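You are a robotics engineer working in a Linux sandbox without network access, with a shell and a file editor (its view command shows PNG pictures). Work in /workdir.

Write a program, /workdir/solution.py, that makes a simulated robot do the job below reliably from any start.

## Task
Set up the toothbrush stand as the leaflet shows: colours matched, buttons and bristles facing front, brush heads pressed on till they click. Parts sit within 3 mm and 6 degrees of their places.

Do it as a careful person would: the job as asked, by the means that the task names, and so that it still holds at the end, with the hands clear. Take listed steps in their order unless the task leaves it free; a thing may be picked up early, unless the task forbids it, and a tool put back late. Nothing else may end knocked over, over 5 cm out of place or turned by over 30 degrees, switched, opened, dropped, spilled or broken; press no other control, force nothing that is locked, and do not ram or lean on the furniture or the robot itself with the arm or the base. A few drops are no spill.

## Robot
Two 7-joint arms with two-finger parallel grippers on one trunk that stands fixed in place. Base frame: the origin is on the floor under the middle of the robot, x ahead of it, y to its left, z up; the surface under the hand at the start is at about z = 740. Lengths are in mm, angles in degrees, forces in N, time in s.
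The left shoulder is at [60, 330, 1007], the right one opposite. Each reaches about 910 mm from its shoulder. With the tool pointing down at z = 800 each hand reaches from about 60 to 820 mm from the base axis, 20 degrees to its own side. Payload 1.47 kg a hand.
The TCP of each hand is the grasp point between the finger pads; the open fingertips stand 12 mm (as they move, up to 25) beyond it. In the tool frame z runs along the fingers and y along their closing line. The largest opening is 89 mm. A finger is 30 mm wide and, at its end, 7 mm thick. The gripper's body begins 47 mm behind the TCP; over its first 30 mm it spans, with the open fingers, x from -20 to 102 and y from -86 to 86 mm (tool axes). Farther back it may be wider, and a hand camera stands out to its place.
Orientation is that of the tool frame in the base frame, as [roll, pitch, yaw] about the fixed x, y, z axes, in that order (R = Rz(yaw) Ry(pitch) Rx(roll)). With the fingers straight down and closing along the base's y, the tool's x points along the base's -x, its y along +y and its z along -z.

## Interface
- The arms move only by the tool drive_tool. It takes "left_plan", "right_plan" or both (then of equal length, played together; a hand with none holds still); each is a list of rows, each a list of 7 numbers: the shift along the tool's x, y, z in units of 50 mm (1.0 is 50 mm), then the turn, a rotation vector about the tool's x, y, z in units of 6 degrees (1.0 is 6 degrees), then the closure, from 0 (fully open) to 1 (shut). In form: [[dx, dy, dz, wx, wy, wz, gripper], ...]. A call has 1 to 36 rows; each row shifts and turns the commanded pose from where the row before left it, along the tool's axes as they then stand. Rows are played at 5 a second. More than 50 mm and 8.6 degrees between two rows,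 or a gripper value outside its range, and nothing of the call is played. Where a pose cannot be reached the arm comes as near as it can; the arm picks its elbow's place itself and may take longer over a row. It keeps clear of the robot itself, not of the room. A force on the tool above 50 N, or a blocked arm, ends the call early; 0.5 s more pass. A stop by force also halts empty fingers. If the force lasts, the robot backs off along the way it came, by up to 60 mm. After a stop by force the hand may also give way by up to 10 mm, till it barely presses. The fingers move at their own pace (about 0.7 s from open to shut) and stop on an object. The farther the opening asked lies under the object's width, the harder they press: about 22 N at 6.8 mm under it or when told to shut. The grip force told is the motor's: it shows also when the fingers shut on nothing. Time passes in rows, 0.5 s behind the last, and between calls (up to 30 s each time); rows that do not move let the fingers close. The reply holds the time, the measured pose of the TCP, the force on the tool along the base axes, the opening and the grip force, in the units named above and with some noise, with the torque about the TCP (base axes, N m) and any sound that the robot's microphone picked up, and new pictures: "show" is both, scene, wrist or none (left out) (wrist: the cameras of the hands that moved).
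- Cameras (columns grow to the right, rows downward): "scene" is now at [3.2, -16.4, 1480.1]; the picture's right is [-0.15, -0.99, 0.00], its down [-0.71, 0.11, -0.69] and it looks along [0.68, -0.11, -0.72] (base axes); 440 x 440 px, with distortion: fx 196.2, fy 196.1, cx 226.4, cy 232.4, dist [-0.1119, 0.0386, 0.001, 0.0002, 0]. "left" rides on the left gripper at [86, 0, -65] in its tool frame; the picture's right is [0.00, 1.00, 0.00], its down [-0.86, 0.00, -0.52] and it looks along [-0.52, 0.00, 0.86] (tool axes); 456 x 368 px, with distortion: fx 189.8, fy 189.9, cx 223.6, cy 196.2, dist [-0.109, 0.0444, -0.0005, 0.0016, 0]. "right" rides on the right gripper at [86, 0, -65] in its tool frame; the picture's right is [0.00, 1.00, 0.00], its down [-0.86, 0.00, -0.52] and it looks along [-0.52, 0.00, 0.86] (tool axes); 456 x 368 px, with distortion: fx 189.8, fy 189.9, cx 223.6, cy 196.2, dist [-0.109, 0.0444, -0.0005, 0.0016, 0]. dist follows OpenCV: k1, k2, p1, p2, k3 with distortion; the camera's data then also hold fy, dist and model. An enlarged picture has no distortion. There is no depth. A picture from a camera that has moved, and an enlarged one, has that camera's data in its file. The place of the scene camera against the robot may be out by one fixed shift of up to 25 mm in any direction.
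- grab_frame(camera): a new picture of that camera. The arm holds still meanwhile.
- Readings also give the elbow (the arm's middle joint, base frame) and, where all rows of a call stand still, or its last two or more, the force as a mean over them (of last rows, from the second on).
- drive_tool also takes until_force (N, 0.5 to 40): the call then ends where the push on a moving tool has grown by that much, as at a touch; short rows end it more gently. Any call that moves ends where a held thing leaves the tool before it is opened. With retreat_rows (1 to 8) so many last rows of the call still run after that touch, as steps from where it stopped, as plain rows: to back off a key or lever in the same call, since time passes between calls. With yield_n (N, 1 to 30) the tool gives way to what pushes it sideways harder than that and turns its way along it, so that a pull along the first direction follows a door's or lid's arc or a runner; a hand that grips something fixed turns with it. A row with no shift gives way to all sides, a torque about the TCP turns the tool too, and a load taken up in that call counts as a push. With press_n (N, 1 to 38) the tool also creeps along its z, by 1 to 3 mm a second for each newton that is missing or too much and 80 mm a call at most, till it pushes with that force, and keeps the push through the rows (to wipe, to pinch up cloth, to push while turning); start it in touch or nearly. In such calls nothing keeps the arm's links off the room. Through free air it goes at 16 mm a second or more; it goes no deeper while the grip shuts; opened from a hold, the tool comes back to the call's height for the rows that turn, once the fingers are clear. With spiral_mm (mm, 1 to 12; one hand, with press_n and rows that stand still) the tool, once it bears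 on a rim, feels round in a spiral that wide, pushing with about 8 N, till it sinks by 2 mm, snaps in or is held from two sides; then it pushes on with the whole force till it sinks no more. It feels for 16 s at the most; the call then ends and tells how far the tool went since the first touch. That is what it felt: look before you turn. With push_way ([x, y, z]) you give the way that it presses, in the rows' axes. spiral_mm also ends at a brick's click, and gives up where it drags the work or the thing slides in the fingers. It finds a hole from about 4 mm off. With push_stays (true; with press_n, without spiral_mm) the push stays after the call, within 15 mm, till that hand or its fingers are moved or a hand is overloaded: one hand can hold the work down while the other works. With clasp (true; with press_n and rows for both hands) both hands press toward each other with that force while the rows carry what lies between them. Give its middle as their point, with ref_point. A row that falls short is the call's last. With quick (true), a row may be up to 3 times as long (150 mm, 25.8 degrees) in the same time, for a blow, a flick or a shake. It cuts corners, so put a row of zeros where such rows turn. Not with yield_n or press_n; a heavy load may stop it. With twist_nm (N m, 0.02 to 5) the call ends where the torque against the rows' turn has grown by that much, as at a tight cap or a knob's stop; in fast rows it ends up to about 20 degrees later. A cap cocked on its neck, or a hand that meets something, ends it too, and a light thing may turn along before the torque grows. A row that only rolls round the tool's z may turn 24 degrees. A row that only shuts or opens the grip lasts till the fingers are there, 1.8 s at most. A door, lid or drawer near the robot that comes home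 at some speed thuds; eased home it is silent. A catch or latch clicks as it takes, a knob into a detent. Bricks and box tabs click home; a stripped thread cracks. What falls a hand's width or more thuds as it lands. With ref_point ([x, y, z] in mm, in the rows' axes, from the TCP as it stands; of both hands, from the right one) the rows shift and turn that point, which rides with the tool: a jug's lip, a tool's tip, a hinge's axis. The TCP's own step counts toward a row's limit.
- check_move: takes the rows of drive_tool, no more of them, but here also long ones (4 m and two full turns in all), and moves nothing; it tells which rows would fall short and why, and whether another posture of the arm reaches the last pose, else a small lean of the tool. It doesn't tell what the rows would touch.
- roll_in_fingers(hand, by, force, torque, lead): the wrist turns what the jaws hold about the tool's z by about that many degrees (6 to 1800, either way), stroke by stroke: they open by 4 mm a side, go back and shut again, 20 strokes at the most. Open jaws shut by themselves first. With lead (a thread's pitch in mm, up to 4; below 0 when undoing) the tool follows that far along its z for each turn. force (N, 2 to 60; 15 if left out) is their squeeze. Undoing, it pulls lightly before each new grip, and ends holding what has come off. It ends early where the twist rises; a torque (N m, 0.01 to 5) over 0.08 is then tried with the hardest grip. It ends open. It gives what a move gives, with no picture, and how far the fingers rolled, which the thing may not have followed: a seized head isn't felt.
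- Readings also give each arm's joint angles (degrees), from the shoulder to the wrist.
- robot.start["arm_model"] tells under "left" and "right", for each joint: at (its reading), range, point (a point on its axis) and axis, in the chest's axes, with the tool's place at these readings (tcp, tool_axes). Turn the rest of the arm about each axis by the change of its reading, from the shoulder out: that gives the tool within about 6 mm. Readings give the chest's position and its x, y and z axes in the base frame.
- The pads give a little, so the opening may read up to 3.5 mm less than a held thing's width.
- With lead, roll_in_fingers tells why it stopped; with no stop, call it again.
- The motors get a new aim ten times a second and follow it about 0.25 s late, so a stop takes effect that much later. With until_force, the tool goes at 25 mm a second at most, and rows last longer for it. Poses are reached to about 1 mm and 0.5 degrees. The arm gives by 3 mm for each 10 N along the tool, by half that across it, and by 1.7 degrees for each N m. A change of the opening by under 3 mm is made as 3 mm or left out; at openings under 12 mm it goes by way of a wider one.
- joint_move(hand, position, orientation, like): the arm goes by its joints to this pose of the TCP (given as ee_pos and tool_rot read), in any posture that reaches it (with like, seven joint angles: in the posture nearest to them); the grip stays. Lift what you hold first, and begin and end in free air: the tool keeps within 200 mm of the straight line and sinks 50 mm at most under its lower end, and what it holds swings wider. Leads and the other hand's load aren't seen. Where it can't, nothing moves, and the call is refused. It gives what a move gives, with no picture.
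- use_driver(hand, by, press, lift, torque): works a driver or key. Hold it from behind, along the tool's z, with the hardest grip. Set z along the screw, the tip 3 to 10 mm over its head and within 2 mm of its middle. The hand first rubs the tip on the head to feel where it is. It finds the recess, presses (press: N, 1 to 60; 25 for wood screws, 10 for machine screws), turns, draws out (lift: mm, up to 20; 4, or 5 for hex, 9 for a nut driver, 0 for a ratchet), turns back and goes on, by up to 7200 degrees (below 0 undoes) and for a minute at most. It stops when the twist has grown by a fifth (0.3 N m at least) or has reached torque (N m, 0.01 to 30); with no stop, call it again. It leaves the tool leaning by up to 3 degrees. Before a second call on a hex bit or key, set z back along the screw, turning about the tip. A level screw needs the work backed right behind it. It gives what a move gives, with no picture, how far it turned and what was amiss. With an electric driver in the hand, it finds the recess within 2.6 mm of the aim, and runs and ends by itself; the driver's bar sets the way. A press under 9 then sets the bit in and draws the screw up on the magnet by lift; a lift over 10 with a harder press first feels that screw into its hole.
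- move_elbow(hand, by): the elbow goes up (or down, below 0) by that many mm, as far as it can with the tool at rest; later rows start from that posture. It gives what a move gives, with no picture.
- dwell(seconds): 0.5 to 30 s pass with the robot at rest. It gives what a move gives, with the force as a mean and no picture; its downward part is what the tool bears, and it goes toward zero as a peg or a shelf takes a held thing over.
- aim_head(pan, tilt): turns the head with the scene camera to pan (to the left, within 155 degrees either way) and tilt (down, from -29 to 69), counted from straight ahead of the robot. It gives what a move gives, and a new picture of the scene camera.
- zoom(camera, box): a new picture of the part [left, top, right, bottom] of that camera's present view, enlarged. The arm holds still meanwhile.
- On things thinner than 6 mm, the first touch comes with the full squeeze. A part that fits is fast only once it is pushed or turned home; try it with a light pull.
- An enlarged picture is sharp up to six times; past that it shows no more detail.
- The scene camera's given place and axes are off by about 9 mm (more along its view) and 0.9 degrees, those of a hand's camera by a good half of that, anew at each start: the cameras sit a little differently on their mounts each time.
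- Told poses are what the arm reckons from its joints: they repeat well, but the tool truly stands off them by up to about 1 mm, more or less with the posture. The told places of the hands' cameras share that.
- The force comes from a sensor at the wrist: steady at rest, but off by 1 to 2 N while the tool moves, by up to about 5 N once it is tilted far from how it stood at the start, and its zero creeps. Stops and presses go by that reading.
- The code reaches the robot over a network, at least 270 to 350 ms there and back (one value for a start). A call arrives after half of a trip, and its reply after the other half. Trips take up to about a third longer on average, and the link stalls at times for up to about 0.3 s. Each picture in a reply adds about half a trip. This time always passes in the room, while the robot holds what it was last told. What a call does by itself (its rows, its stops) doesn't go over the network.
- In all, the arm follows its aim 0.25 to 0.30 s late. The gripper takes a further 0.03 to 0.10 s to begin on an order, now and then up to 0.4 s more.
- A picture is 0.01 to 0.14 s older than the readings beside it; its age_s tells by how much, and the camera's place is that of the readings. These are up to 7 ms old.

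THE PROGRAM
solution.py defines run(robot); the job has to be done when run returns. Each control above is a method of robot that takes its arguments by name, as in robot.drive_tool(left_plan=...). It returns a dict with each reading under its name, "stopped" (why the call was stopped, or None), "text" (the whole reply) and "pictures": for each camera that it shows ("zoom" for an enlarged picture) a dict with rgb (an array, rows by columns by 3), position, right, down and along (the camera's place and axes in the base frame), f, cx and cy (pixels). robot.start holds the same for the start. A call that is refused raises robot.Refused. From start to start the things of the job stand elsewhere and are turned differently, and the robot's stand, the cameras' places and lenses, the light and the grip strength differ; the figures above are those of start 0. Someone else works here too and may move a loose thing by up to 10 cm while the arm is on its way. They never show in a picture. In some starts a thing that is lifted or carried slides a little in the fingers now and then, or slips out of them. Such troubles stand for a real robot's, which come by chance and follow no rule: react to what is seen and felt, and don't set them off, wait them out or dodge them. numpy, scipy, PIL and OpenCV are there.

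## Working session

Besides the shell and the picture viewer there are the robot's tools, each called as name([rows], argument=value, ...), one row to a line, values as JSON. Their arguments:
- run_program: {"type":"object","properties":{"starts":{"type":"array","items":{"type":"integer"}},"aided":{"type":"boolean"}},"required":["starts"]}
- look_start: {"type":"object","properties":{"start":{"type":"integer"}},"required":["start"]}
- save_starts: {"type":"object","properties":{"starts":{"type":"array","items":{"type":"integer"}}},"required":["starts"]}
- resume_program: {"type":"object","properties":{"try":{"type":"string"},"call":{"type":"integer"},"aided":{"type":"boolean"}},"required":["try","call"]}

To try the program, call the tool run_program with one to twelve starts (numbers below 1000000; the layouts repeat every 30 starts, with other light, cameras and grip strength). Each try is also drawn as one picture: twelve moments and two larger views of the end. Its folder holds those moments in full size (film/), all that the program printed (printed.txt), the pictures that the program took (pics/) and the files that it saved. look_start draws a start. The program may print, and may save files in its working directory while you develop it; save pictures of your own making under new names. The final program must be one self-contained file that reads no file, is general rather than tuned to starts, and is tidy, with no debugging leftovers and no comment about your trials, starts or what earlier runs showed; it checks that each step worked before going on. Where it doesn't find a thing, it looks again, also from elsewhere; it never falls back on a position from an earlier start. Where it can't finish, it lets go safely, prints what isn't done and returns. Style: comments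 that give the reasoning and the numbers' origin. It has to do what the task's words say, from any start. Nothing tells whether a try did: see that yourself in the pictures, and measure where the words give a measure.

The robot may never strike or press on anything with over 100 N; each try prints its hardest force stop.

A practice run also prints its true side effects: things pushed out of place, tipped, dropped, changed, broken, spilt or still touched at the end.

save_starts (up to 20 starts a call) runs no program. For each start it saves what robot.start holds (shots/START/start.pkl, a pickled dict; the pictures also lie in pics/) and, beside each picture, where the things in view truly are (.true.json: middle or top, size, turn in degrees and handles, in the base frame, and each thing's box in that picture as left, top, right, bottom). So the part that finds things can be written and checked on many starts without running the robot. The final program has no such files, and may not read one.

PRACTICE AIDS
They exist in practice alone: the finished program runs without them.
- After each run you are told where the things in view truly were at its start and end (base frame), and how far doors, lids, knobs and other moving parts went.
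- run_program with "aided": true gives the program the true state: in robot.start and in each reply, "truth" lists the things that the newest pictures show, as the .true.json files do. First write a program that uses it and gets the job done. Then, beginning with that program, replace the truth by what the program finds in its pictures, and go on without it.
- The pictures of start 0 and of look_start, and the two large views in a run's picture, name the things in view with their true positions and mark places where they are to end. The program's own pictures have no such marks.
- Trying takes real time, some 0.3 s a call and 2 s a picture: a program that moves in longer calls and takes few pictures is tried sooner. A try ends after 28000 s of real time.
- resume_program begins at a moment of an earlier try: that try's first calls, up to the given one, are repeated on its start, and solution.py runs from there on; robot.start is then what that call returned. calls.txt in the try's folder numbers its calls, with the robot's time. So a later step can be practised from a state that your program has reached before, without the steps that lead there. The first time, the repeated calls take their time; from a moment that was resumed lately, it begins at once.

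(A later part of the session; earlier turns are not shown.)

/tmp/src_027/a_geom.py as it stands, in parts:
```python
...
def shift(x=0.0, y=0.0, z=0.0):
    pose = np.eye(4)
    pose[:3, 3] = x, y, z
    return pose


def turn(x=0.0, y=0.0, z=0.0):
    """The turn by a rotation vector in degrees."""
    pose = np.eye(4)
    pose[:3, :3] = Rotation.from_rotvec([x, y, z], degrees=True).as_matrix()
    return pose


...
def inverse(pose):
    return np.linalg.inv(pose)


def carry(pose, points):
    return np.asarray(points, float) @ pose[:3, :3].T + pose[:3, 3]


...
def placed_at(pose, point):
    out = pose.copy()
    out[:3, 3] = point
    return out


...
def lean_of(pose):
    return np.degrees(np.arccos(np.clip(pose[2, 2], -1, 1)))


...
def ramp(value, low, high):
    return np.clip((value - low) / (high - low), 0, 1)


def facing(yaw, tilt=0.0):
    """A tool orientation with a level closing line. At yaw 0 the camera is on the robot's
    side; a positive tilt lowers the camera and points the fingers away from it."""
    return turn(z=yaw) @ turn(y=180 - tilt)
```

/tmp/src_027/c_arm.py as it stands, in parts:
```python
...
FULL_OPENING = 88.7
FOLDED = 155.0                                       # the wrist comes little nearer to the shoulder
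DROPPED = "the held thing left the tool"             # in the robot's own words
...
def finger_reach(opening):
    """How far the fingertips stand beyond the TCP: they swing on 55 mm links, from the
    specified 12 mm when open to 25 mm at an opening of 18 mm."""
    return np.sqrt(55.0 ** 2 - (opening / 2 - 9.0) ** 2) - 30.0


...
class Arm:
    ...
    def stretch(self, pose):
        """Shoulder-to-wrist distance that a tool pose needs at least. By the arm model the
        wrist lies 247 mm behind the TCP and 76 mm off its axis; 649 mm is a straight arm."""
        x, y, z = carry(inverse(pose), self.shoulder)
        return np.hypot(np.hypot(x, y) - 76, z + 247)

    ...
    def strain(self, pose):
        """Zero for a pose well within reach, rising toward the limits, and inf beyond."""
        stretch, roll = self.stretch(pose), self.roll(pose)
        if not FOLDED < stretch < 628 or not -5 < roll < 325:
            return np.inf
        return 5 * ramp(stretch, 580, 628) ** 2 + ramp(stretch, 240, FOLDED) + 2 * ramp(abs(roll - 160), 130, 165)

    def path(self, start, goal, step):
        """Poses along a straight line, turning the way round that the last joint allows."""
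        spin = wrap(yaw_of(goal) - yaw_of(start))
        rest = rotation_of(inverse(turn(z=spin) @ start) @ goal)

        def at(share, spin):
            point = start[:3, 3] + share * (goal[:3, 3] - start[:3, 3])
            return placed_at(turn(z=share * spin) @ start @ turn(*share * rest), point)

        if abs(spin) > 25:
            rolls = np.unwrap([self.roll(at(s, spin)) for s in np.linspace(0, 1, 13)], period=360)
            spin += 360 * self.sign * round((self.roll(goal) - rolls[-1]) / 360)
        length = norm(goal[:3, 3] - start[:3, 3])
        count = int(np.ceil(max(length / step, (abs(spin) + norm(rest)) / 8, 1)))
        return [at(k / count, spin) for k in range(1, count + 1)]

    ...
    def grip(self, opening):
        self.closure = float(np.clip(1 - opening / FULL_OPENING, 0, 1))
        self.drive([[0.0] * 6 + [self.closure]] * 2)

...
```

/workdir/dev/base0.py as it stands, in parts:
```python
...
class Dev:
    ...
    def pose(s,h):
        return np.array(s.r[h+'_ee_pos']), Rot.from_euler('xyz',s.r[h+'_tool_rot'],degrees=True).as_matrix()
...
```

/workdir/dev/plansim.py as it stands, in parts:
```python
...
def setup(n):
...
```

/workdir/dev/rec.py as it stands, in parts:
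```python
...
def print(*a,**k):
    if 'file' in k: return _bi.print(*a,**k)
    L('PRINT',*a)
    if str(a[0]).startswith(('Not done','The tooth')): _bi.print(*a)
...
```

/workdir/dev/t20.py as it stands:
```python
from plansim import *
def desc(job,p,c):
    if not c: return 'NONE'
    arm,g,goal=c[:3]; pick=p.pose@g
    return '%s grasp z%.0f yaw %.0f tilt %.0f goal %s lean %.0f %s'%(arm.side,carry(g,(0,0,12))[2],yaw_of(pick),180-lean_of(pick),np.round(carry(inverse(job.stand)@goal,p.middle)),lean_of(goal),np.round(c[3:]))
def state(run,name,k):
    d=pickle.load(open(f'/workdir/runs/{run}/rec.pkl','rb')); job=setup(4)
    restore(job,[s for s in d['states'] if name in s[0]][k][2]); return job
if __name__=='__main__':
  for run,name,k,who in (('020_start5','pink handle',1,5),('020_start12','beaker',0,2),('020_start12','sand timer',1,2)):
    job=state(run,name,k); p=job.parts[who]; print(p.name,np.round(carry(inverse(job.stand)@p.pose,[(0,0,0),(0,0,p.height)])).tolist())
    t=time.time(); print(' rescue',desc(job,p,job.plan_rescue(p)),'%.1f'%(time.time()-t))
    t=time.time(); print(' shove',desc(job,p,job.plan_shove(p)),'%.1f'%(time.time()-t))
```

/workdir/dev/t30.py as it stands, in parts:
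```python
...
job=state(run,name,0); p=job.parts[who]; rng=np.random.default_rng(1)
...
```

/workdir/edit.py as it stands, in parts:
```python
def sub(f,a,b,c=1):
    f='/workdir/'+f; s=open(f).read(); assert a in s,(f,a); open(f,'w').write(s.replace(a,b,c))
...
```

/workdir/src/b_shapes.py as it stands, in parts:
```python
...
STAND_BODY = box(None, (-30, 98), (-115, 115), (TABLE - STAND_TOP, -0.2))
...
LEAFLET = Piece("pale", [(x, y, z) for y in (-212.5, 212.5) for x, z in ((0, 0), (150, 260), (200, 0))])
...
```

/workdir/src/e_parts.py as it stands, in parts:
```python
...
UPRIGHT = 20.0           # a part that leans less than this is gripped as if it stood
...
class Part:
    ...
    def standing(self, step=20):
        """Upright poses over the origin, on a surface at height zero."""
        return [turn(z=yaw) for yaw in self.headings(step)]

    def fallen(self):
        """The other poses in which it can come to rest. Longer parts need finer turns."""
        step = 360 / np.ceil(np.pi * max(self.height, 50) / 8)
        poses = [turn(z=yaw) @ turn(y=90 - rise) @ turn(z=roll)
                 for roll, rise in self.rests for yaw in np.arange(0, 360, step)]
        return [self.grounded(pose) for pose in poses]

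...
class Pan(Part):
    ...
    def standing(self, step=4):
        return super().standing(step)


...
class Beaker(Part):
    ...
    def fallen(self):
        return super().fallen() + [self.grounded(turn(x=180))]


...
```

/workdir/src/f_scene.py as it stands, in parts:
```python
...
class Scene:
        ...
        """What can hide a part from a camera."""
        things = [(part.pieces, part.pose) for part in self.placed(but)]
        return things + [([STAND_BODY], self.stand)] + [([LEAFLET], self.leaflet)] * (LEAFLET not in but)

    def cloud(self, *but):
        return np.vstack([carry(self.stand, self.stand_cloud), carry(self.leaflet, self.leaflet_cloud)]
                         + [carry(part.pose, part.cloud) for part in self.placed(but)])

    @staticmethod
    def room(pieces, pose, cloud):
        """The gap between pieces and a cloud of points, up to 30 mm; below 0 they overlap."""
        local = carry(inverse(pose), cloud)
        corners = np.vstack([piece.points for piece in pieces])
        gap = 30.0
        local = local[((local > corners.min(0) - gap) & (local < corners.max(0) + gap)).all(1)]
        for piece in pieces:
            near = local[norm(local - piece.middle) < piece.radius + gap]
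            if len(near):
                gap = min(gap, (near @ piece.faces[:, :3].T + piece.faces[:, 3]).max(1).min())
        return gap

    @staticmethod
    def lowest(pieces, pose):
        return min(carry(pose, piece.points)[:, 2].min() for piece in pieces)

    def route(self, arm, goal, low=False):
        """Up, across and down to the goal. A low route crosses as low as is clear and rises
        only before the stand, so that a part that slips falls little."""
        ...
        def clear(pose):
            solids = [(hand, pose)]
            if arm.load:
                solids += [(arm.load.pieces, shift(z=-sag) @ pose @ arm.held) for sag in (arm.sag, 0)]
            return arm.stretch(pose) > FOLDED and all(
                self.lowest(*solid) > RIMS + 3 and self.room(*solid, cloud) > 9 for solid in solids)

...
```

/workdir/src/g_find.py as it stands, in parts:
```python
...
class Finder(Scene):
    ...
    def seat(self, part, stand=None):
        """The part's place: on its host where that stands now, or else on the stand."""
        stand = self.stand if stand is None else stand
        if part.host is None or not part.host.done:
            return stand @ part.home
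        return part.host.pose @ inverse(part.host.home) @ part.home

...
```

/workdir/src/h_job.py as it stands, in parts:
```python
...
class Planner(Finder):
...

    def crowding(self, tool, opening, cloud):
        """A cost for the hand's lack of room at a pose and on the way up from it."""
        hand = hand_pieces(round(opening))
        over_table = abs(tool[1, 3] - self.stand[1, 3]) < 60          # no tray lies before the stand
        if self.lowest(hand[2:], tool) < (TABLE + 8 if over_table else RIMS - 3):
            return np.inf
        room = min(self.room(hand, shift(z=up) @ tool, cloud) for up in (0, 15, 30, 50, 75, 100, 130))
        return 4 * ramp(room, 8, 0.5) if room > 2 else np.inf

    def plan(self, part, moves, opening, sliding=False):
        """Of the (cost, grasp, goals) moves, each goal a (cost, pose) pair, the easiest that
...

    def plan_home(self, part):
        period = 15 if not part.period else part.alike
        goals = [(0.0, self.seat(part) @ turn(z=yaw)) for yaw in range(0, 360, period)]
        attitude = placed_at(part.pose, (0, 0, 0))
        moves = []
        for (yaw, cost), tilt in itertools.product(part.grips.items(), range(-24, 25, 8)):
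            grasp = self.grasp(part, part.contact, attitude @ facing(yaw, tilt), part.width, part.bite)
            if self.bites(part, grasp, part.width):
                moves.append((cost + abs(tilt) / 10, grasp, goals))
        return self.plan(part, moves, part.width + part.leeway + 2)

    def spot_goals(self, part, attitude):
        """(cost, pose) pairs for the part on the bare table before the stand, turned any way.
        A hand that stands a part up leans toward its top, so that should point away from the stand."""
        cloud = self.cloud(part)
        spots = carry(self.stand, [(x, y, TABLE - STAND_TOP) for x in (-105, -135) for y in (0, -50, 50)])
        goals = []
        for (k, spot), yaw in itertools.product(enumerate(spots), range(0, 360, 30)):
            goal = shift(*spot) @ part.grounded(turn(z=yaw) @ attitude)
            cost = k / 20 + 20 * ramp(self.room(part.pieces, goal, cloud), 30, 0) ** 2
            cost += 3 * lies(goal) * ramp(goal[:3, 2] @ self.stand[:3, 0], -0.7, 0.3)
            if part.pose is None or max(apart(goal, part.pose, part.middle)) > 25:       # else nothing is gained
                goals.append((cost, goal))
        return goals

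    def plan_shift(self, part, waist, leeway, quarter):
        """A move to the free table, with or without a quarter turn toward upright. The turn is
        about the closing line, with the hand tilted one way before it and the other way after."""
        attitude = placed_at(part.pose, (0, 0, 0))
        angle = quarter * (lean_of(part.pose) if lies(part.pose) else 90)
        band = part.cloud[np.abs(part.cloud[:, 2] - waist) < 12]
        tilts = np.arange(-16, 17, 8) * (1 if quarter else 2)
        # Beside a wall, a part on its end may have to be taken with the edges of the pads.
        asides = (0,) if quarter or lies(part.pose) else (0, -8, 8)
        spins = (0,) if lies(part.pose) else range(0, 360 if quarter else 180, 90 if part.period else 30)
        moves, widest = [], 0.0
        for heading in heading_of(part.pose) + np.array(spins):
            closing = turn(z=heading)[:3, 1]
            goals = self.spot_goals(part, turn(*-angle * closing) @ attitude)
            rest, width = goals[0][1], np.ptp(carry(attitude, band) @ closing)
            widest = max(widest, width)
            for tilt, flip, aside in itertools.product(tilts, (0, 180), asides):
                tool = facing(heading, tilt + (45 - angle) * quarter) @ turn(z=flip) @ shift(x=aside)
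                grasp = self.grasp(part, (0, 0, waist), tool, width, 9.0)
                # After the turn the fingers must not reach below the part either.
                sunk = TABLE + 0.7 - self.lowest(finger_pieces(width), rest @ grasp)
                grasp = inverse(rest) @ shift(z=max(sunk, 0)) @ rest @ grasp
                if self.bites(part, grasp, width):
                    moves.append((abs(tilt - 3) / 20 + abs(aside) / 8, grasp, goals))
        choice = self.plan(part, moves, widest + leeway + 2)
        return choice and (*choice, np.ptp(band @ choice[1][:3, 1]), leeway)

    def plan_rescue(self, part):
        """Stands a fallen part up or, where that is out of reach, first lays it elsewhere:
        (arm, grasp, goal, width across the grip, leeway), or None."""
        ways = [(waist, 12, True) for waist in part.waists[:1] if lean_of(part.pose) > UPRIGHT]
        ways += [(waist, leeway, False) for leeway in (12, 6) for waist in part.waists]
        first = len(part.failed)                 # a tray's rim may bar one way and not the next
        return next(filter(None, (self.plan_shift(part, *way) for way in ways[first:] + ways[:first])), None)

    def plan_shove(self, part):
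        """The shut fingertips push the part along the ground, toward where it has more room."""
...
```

View /workdir/tmp/t.png

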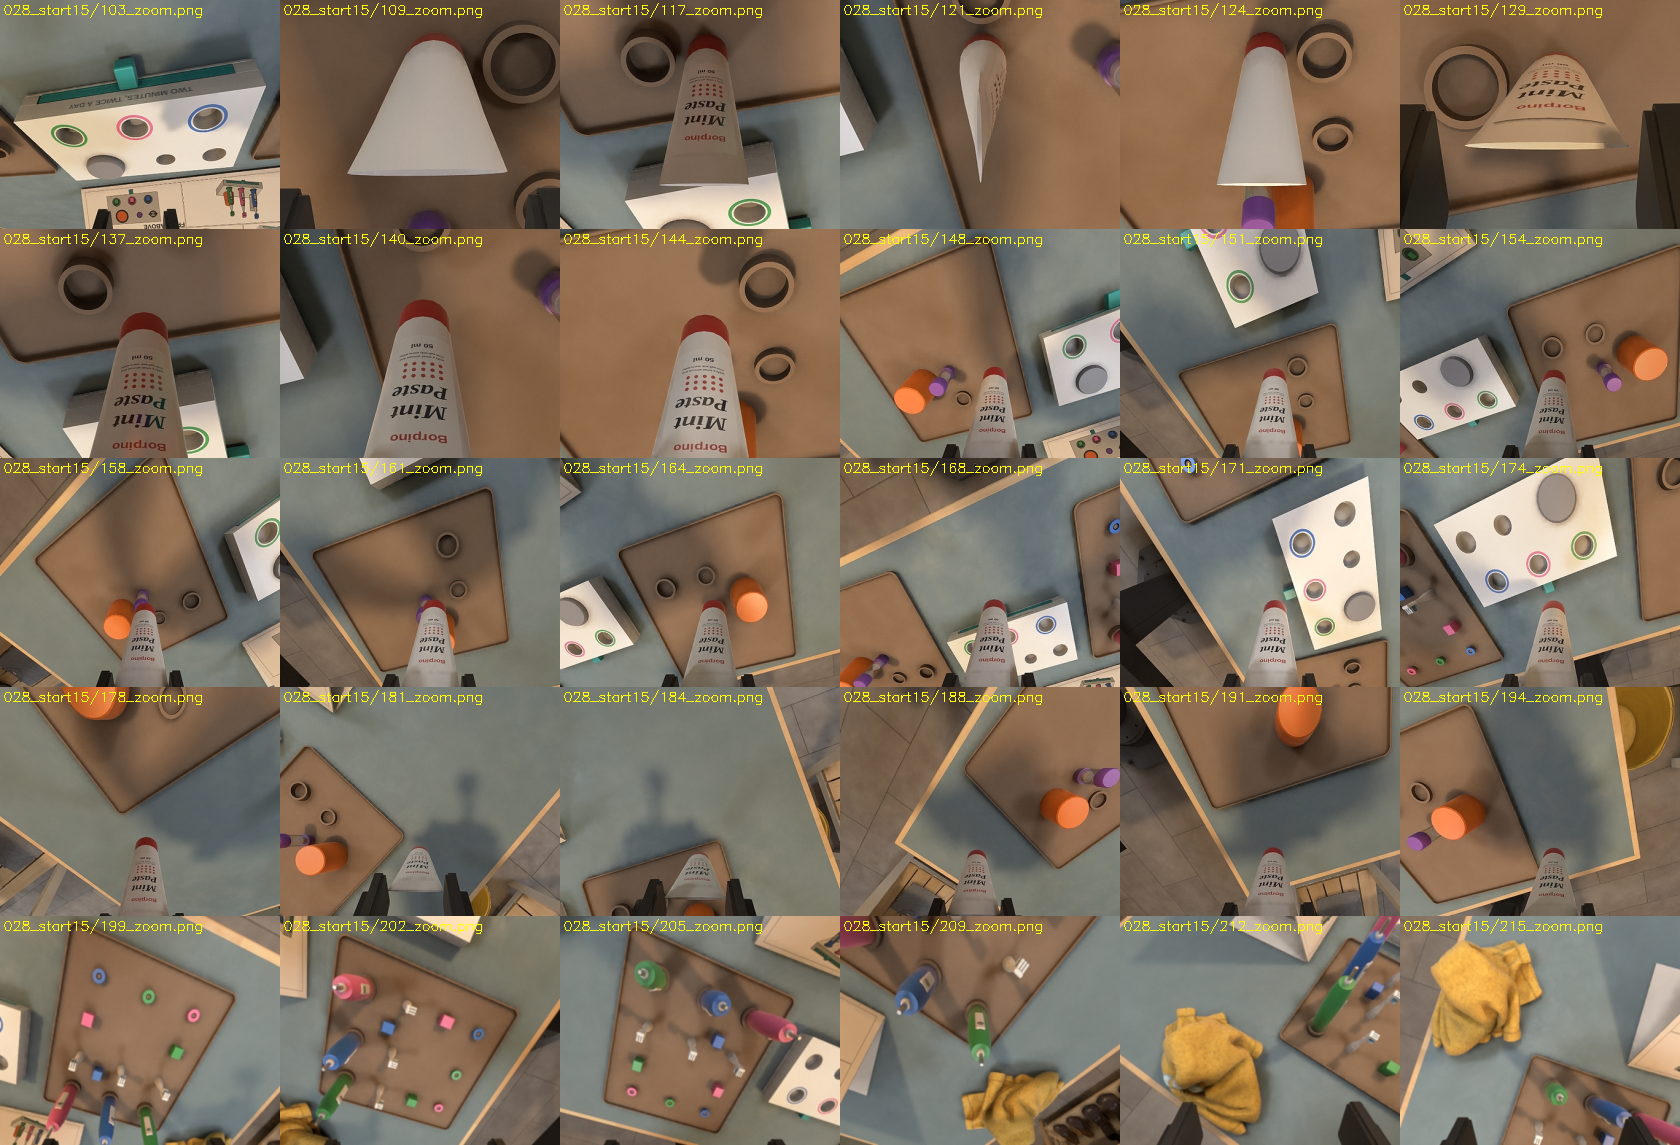

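```bash
cd /workdir; python3 - <<'E'
from edit import *
sub('src/c_arm.py','''FOLDED = 155.0                                       # the wrist comes little nearer to the shoulder''',
'''FOLDED = 115.0                                       # the wrist comes little nearer to the shoulder''')
between('src/c_arm.py','''        if not FOLDED < stretch < 628''','''    def path(''','''        if not FOLDED < stretch < 628 or not -22 < roll < 325:
            return np.inf
        cramped = ramp(stretch, 240, FOLDED + 40) + 4 * ramp(stretch, FOLDED + 40, FOLDED)
        twisted = 2 * ramp(abs(roll - 160), 130, 165) + 4 * ramp(roll, -5, -22)
        return 5 * ramp(stretch, 580, 628) ** 2 + cramped + twisted

''')
sub('src/f_scene.py','''            return arm.stretch(pose) > FOLDED and all(''','''            return arm.stretch(pose) > FOLDED + 30 and all(''')
between('src/h_job.py','''    @staticmethod
    def bites''','''    def crowding''','''    @staticmethod
    def span(part, grasp, width):
        """The width of all that lies between the fingers, 2.5 mm or more from their ends."""
        x, y, z = carry(inverse(grasp), part.cloud).T
        between = y[(np.abs(x) < 14) & (z < finger_reach(width) - 2.5)]
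        return np.ptp(between) if len(between) else 0.0

    def bites(self, part, grasp, width):
        """Whether the pads would close on about that width, not on an edge or a wider portion."""
        return 0.8 * width < self.span(part, grasp, width) < width + 4

''')
between('src/h_job.py','''    def plan_home(''','''    def spot_goals''','''    def plan_upright(self, part, goals):
        """A move of a standing part by its usual grip."""
        attitude = placed_at(part.pose, (0, 0, 0))
        moves = []
        for (yaw, cost), tilt in itertools.product(part.grips.items(), range(-24, 25, 8)):
            grasp = self.grasp(part, part.contact, attitude @ facing(yaw, tilt), part.width, part.bite)
            if self.bites(part, grasp, part.width):
                moves.append((cost + abs(tilt) / 10, grasp, goals))
        return self.plan(part, moves, part.width + part.leeway + 2)

    def plan_home(self, part):
        period = 15 if not part.period else part.alike
        return self.plan_upright(part, [(0.0, self.seat(part) @ turn(z=yaw)) for yaw in range(0, 360, period)])

''')
sub('src/h_job.py','''        return choice and (*choice, np.ptp(band @ choice[1][:3, 1]), leeway)
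''','''        return choice and (*choice, self.span(part, choice[1], widest), leeway)
''')
sub('src/h_job.py','''        ways = [(waist, 12, True) for waist''','''        if lean_of(part.pose) < UPRIGHT and not part.failed:
            choice = self.plan_upright(part, self.spot_goals(part, np.eye(4)))
            if choice:
                return *choice, part.width, part.leeway
        ways = [(waist, 12, True) for waist''')
E
cd dev; cat t30.py; cat > t41.py <<'E'
from t20 import *
# every stand place with sampled layouts; re-grips until home
rng=np.random.default_rng(int(sys.argv[1])); idx=eval(sys.argv[2]); reps=int(sys.argv[3]); tot=bad=re=0
base=[setup(n) for n in range(25)]; rel=[[inverse(j.stand)@p.pose for p in j.parts] for j in base]; job=base[4]
for sx,sy in eval(sys.argv[4]) if len(sys.argv)>4 else itertools.product((426,476,526,576,626),(-86,14,114)):
  for n in rng.choice(25,reps,replace=False):
    job.stand=shift(sx,sy,781); job.leaflet=job.stand@shift(185,0,-41); out=[]
    for p,r in zip(job.parts,rel[n]): p.pose=job.stand@r; p.done=False
    for k,p in enumerate(job.parts):
        if k>max(idx): break
        if k in idx:
            tot+=1
            for step in range(4):
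                c=job.plan_home(p)
                if c: break
                c=job.plan_rescue(p); out.append(p.name+' regrip '+desc(job,p,c))
                if not c: break
                p.pose=c[2]
            else: c=None
            re+=step>0 or not c
            if not c: bad+=1; out.append('FAIL')
        p.pose=job.seat(p); p.done=True
    if out: print(sx,sy,n,' | '.join(out),flush=True)
print(tot,'regrips',re,'bad',bad)
E
export OMP_NUM_THREADS=1; (timeout 560 python3 t41.py 1 "range(4)" 12 > /tmp/a.txt &  timeout 560 python3 t41.py 2 "range(4,16)" 3 > /tmp/b.txt; wait); cut -c1-220 /tmp/a.txt /tmp/b.txt
```

```text
from t20 import *
run,name,who,N=sys.argv[1],sys.argv[2],int(sys.argv[3]),int(sys.argv[4])
job=state(run,name,0); p=job.parts[who]; rng=np.random.default_rng(1)
for a in job.arms: a.tool=a.aim=a.park.copy()
cases=[(-43,81,740)] if who==7 else []
while len(cases)<N:
    x,y=rng.uniform(-65,110),rng.uniform(-150,150)
    on=-25<x<93 and abs(y)<110
    if on and rng.random()<.75: continue
    cases.append((x,y,781 if on else 740))
for c in cases:
    for _ in range(30):
        rests=p.standing() if isinstance(p,Ring) or (isinstance(p,Hood) and rng.random()<.2) else p.fallen()
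        p.pose=job.stand@shift(c[0],c[1],c[2]-781)@rests[rng.integers(len(rests))]; p.sure=True
        if job.room(p.pieces,p.pose,job.cloud(p))>0 and job.room([STAND_BODY],job.stand,carry(p.pose,p.cloud))>-.1: break
    else: continue
    out=[]; t=time.time()
    for step in range(5):
        if lean_of(p.pose)<UPRIGHT and job.plan_home(p): out.append('home'); break
        r=job.plan_rescue(p)
        if r: out.append('rescue '+desc(job,p,r)); break
        s=job.plan_shove(p)
        if not s: out.append('NONE'); break
        p.pose=s[2]; out.append('shove %s lean%.0f'%(np.round(carry(inverse(job.stand)@p.pose,p.middle))[:2],180-lean_of(p.pose@s[1])))
    print(np.round(c),' > '.join(out),'%.0fs'%(time.time()-t),flush=True)
576 114 0 paste tube regrip right grasp z99 yaw -144 tilt 0 goal [-105.    0.   22.] lean 0 [13. 22.]
626 14 7 paste tube regrip right grasp z99 yaw 91 tilt 0 goal [-105.    0.   22.] lean 0 [13. 22.]
626 14 13 paste tube regrip right grasp z99 yaw 104 tilt 0 goal [-105.    0.   22.] lean 0 [13. 22.]
626 14 23 paste tube regrip right grasp z99 yaw -156 tilt 0 goal [-105.    0.   22.] lean 0 [13. 22.]
626 14 2 paste tube regrip right grasp z99 yaw -131 tilt 0 goal [-105.    0.   22.] lean 0 [13. 22.]
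626 14 5 paste tube regrip right grasp z99 yaw -83 tilt 0 goal [-105.    0.   22.] lean 0 [13. 22.]
626 14 8 paste tube regrip right grasp z99 yaw -28 tilt 0 goal [-105.    0.   22.] lean 0 [13. 22.]
626 14 24 paste tube regrip right grasp z99 yaw -158 tilt 0 goal [-105.    0.   22.] lean 0 [13. 22.]
626 14 1 paste tube regrip right grasp z99 yaw -117 tilt 0 goal [-105.    0.   22.] lean 0 [13. 22.]
626 14 20 paste tube regrip right grasp z99 yaw 87 tilt 0 goal [-105.    0.   22.] lean 0 [13. 22.]
626 14 18 paste tube regrip right grasp z99 yaw 89 tilt 0 goal [-105.    0.   22.] lean 0 [13. 22.]
626 114 20 paste tube regrip right grasp z99 yaw -93 tilt 16 goal [-105.    0.   22.] lean 0 [13. 22.]
626 114 0 paste tube regrip right grasp z99 yaw -144 tilt 8 goal [-105.    0.   22.] lean 0 [13. 22.]
626 114 18 paste tube regrip right grasp z99 yaw -91 tilt 8 goal [-105.    0.   22.] lean 0 [13. 22.]
626 114 10 paste tube regrip right grasp z99 yaw -134 tilt 0 goal [-105.    0.   22.] lean 0 [13. 22.]
626 114 17 paste tube regrip right grasp z99 yaw -117 tilt 16 goal [-105.    0.   22.] lean 0 [13. 22.]
626 114 12 paste tube regrip right grasp z99 yaw -103 tilt 8 goal [-105.    0.   22.] lean 0 [13. 22.]
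626 114 13 paste tube regrip right grasp z99 yaw -76 tilt 0 goal [-105.    0.   22.] lean 0 [13. 22.]
626 114 14 paste tube regrip right grasp z99 yaw -96 tilt 8 goal [-105.    0.   22.] lean 0 [13. 22.]
626 114 7 paste tube regrip right grasp z99 yaw 91 tilt 16 goal [-105.    0.   22.] lean 0 [13. 22.]
626 114 3 paste tube regrip right grasp z99 yaw 90 tilt 16 goal [-105.    0.   22.] lean 0 [13. 22.]
626 114 11 paste tube regrip right grasp z99 yaw -117 tilt 0 goal [-105.    0.   22.] lean 0 [13. 22.]
720 regrips 22 bad 0
540 regrips 0 bad 0
```

```bash
cd /workdir; python3 - <<'E'
from edit import *
sub('src/h_job.py','''        if lean_of(part.pose) < UPRIGHT and not part.failed:
''','''        if lean_of(part.pose) < UPRIGHT:
''')
E
cd dev; cat > t42.py <<'E'
from t20 import *
# scatter fallen parts round the trays and behind them; chain rescue -> home in planning only
who,N,seed=int(sys.argv[1]),int(sys.argv[2]),int(sys.argv[3]); rng=np.random.default_rng(seed); bad=0
for case in range(N):
    n=rng.integers(25); job=setup(n); job.leaflet=job.stand@shift(rng.uniform(188,215),rng.uniform(-40,80),-41)@turn(z=rng.uniform(-11,11))
    for q in job.parts[:who]: q.pose=job.seat(q); q.done=True
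    p=job.parts[who]; home=carry(inverse(job.stand),p.pose[:3,3]); p.faced=False
    for _ in range(200):
        if rng.random()<.6: c=home[:2]+rng.normal(size=2)*max(p.height*.6,30)
        else: s=rng.random(); c=home[:2]*s+np.array([-80,p.home[1,3]])*(1-s)+rng.normal(size=2)*40
        rests=p.fallen()+p.standing()[:2]; p.pose=job.stand@shift(*c,(744 if abs(c[1])>160 and -180<c[0]<125 else 740)-781)@rests[rng.integers(len(rests))]; p.sure=True
        body=carry(p.pose,p.cloud)
        if c[0]>-190 and job.room(p.pieces,p.pose,job.cloud(p))>0 and job.room([STAND_BODY],job.stand,body)>-.1 and job.room([LEAFLET],job.leaflet,body)>0: break
    out=[]; t=time.time()
    for step in range(7):
        if lean_of(p.pose)<UPRIGHT and job.plan_home(p): out.append('home'); break
        r=job.plan_rescue(p)
        if r: out.append('R%d'%lean_of(r[2])); p.pose=r[2]; continue
        s=job.plan_shove(p)
        if not s: out.append('NONE'); break
        p.pose=s[2]; out.append('shove')
    if out[-1]!='home': bad+=1
    if out[-1]!='home' or len(out)>3: print(p.name,n,job.stand[:2,3].round(),np.round(c),' > '.join(out),'%.0fs'%(time.time()-t),flush=True)
print(p.name,'bad',bad,'of',N)
E
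export OMP_NUM_THREADS=1; (for w in 4 5 6 1; do timeout 200 python3 t42.py $w 20 1; done > /tmp/a.txt &  for w in 2 3 10 13 7; do timeout 150 python3 t42.py $w 15 1; done > /tmp/b.txt; wait); cut -c1-220 /tmp/a.txt /tmp/b.txt
```

```text
green handle 16 [526. -36.] [144. 301.] shove > R89 > R0 > home 6s
green handle bad 0 of 20
pink handle 15 [626. -36.] [ 10. 149.] shove > R89 > R0 > home 4s
pink handle 15 [626. -36.] [-51.  91.] NONE 5s
pink handle bad 1 of 20
blue handle bad 0 of 20
paste tube 17 [476.  64.] [129. -57.] shove > R97 > R0 > home 6s
paste tube bad 0 of 20
sand timer bad 0 of 15
beaker bad 0 of 15
green handle's brush head 20 [426.  14.] [-10. 126.] shove > R91 > R0 > home 22s
green handle's brush head bad 0 of 15
green hood bad 0 of 15
green name ring 11 [426.  64.] [-98. 194.] R34 > R34 > R34 > R34 > R34 > R34 > R34 2s
green name ring 6 [526.  64.] [-133.  206.] R34 > R34 > R34 > R34 > R34 > R34 > R34 2s
green name ring 3 [426. 114.] [-119.  211.] R89 > R89 > R89 > R89 > R89 > R89 > R89 2s
green name ring 1 [476. -36.] [-110.   85.] R89 > R89 > R89 > R89 > R89 > R89 > R89 2s
green name ring 17 [476.  64.] [-102.   58.] R89 > R89 > R89 > R89 > R89 > R89 > R89 2s
green name ring 14 [476.  64.] [-89.  88.] R34 > R34 > R34 > R34 > R34 > R34 > R34 2s
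green name ring 13 [526. -36.] [-157.  163.] R35 > R35 > R35 > R35 > R35 > R35 > R35 2s
green name ring 22 [476.  14.] [-125.  218.] R34 > R34 > R34 > R34 > R34 > R34 > R34 2s
green name ring 21 [476.  14.] [-63.  58.] R34 > R34 > R34 > R34 > R34 > R34 > R34 4s
green name ring 12 [476.  14.] [-80. -68.] R35 > R35 > R35 > R35 > R35 > R35 > R35 2s
green name ring 21 [476.  14.] [-98. 225.] R35 > R35 > R35 > R35 > R35 > R35 > R35 2s
green name ring 18 [426. -86.] [-179.  206.] R34 > R34 > R34 > R34 > R34 > R34 > R34 2s
green name ring 19 [476. -36.] [-72. 154.] R89 > R89 > R89 > R89 > R89 > R89 > R89 2s
green name ring 24 [476.  14.] [-132.  215.] R89 > R89 > R89 > R89 > R89 > R89 > R89 2s
green name ring bad 14 of 15
```

```bash
cd /workdir; ls; wc -l src/*.py
```

```text
build.py
dev
edit.py
montage.py
pics
resume.py
runs
shots
solution.py
src
start0
tmp
    95 src/a_geom.py
   123 src/b_shapes.py
   202 src/c_arm.py
   263 src/d_vision.py
   312 src/e_parts.py
   227 src/f_scene.py
   226 src/g_find.py
   557 src/h_job.py
    14 src/i_run.py
  2019 total
```

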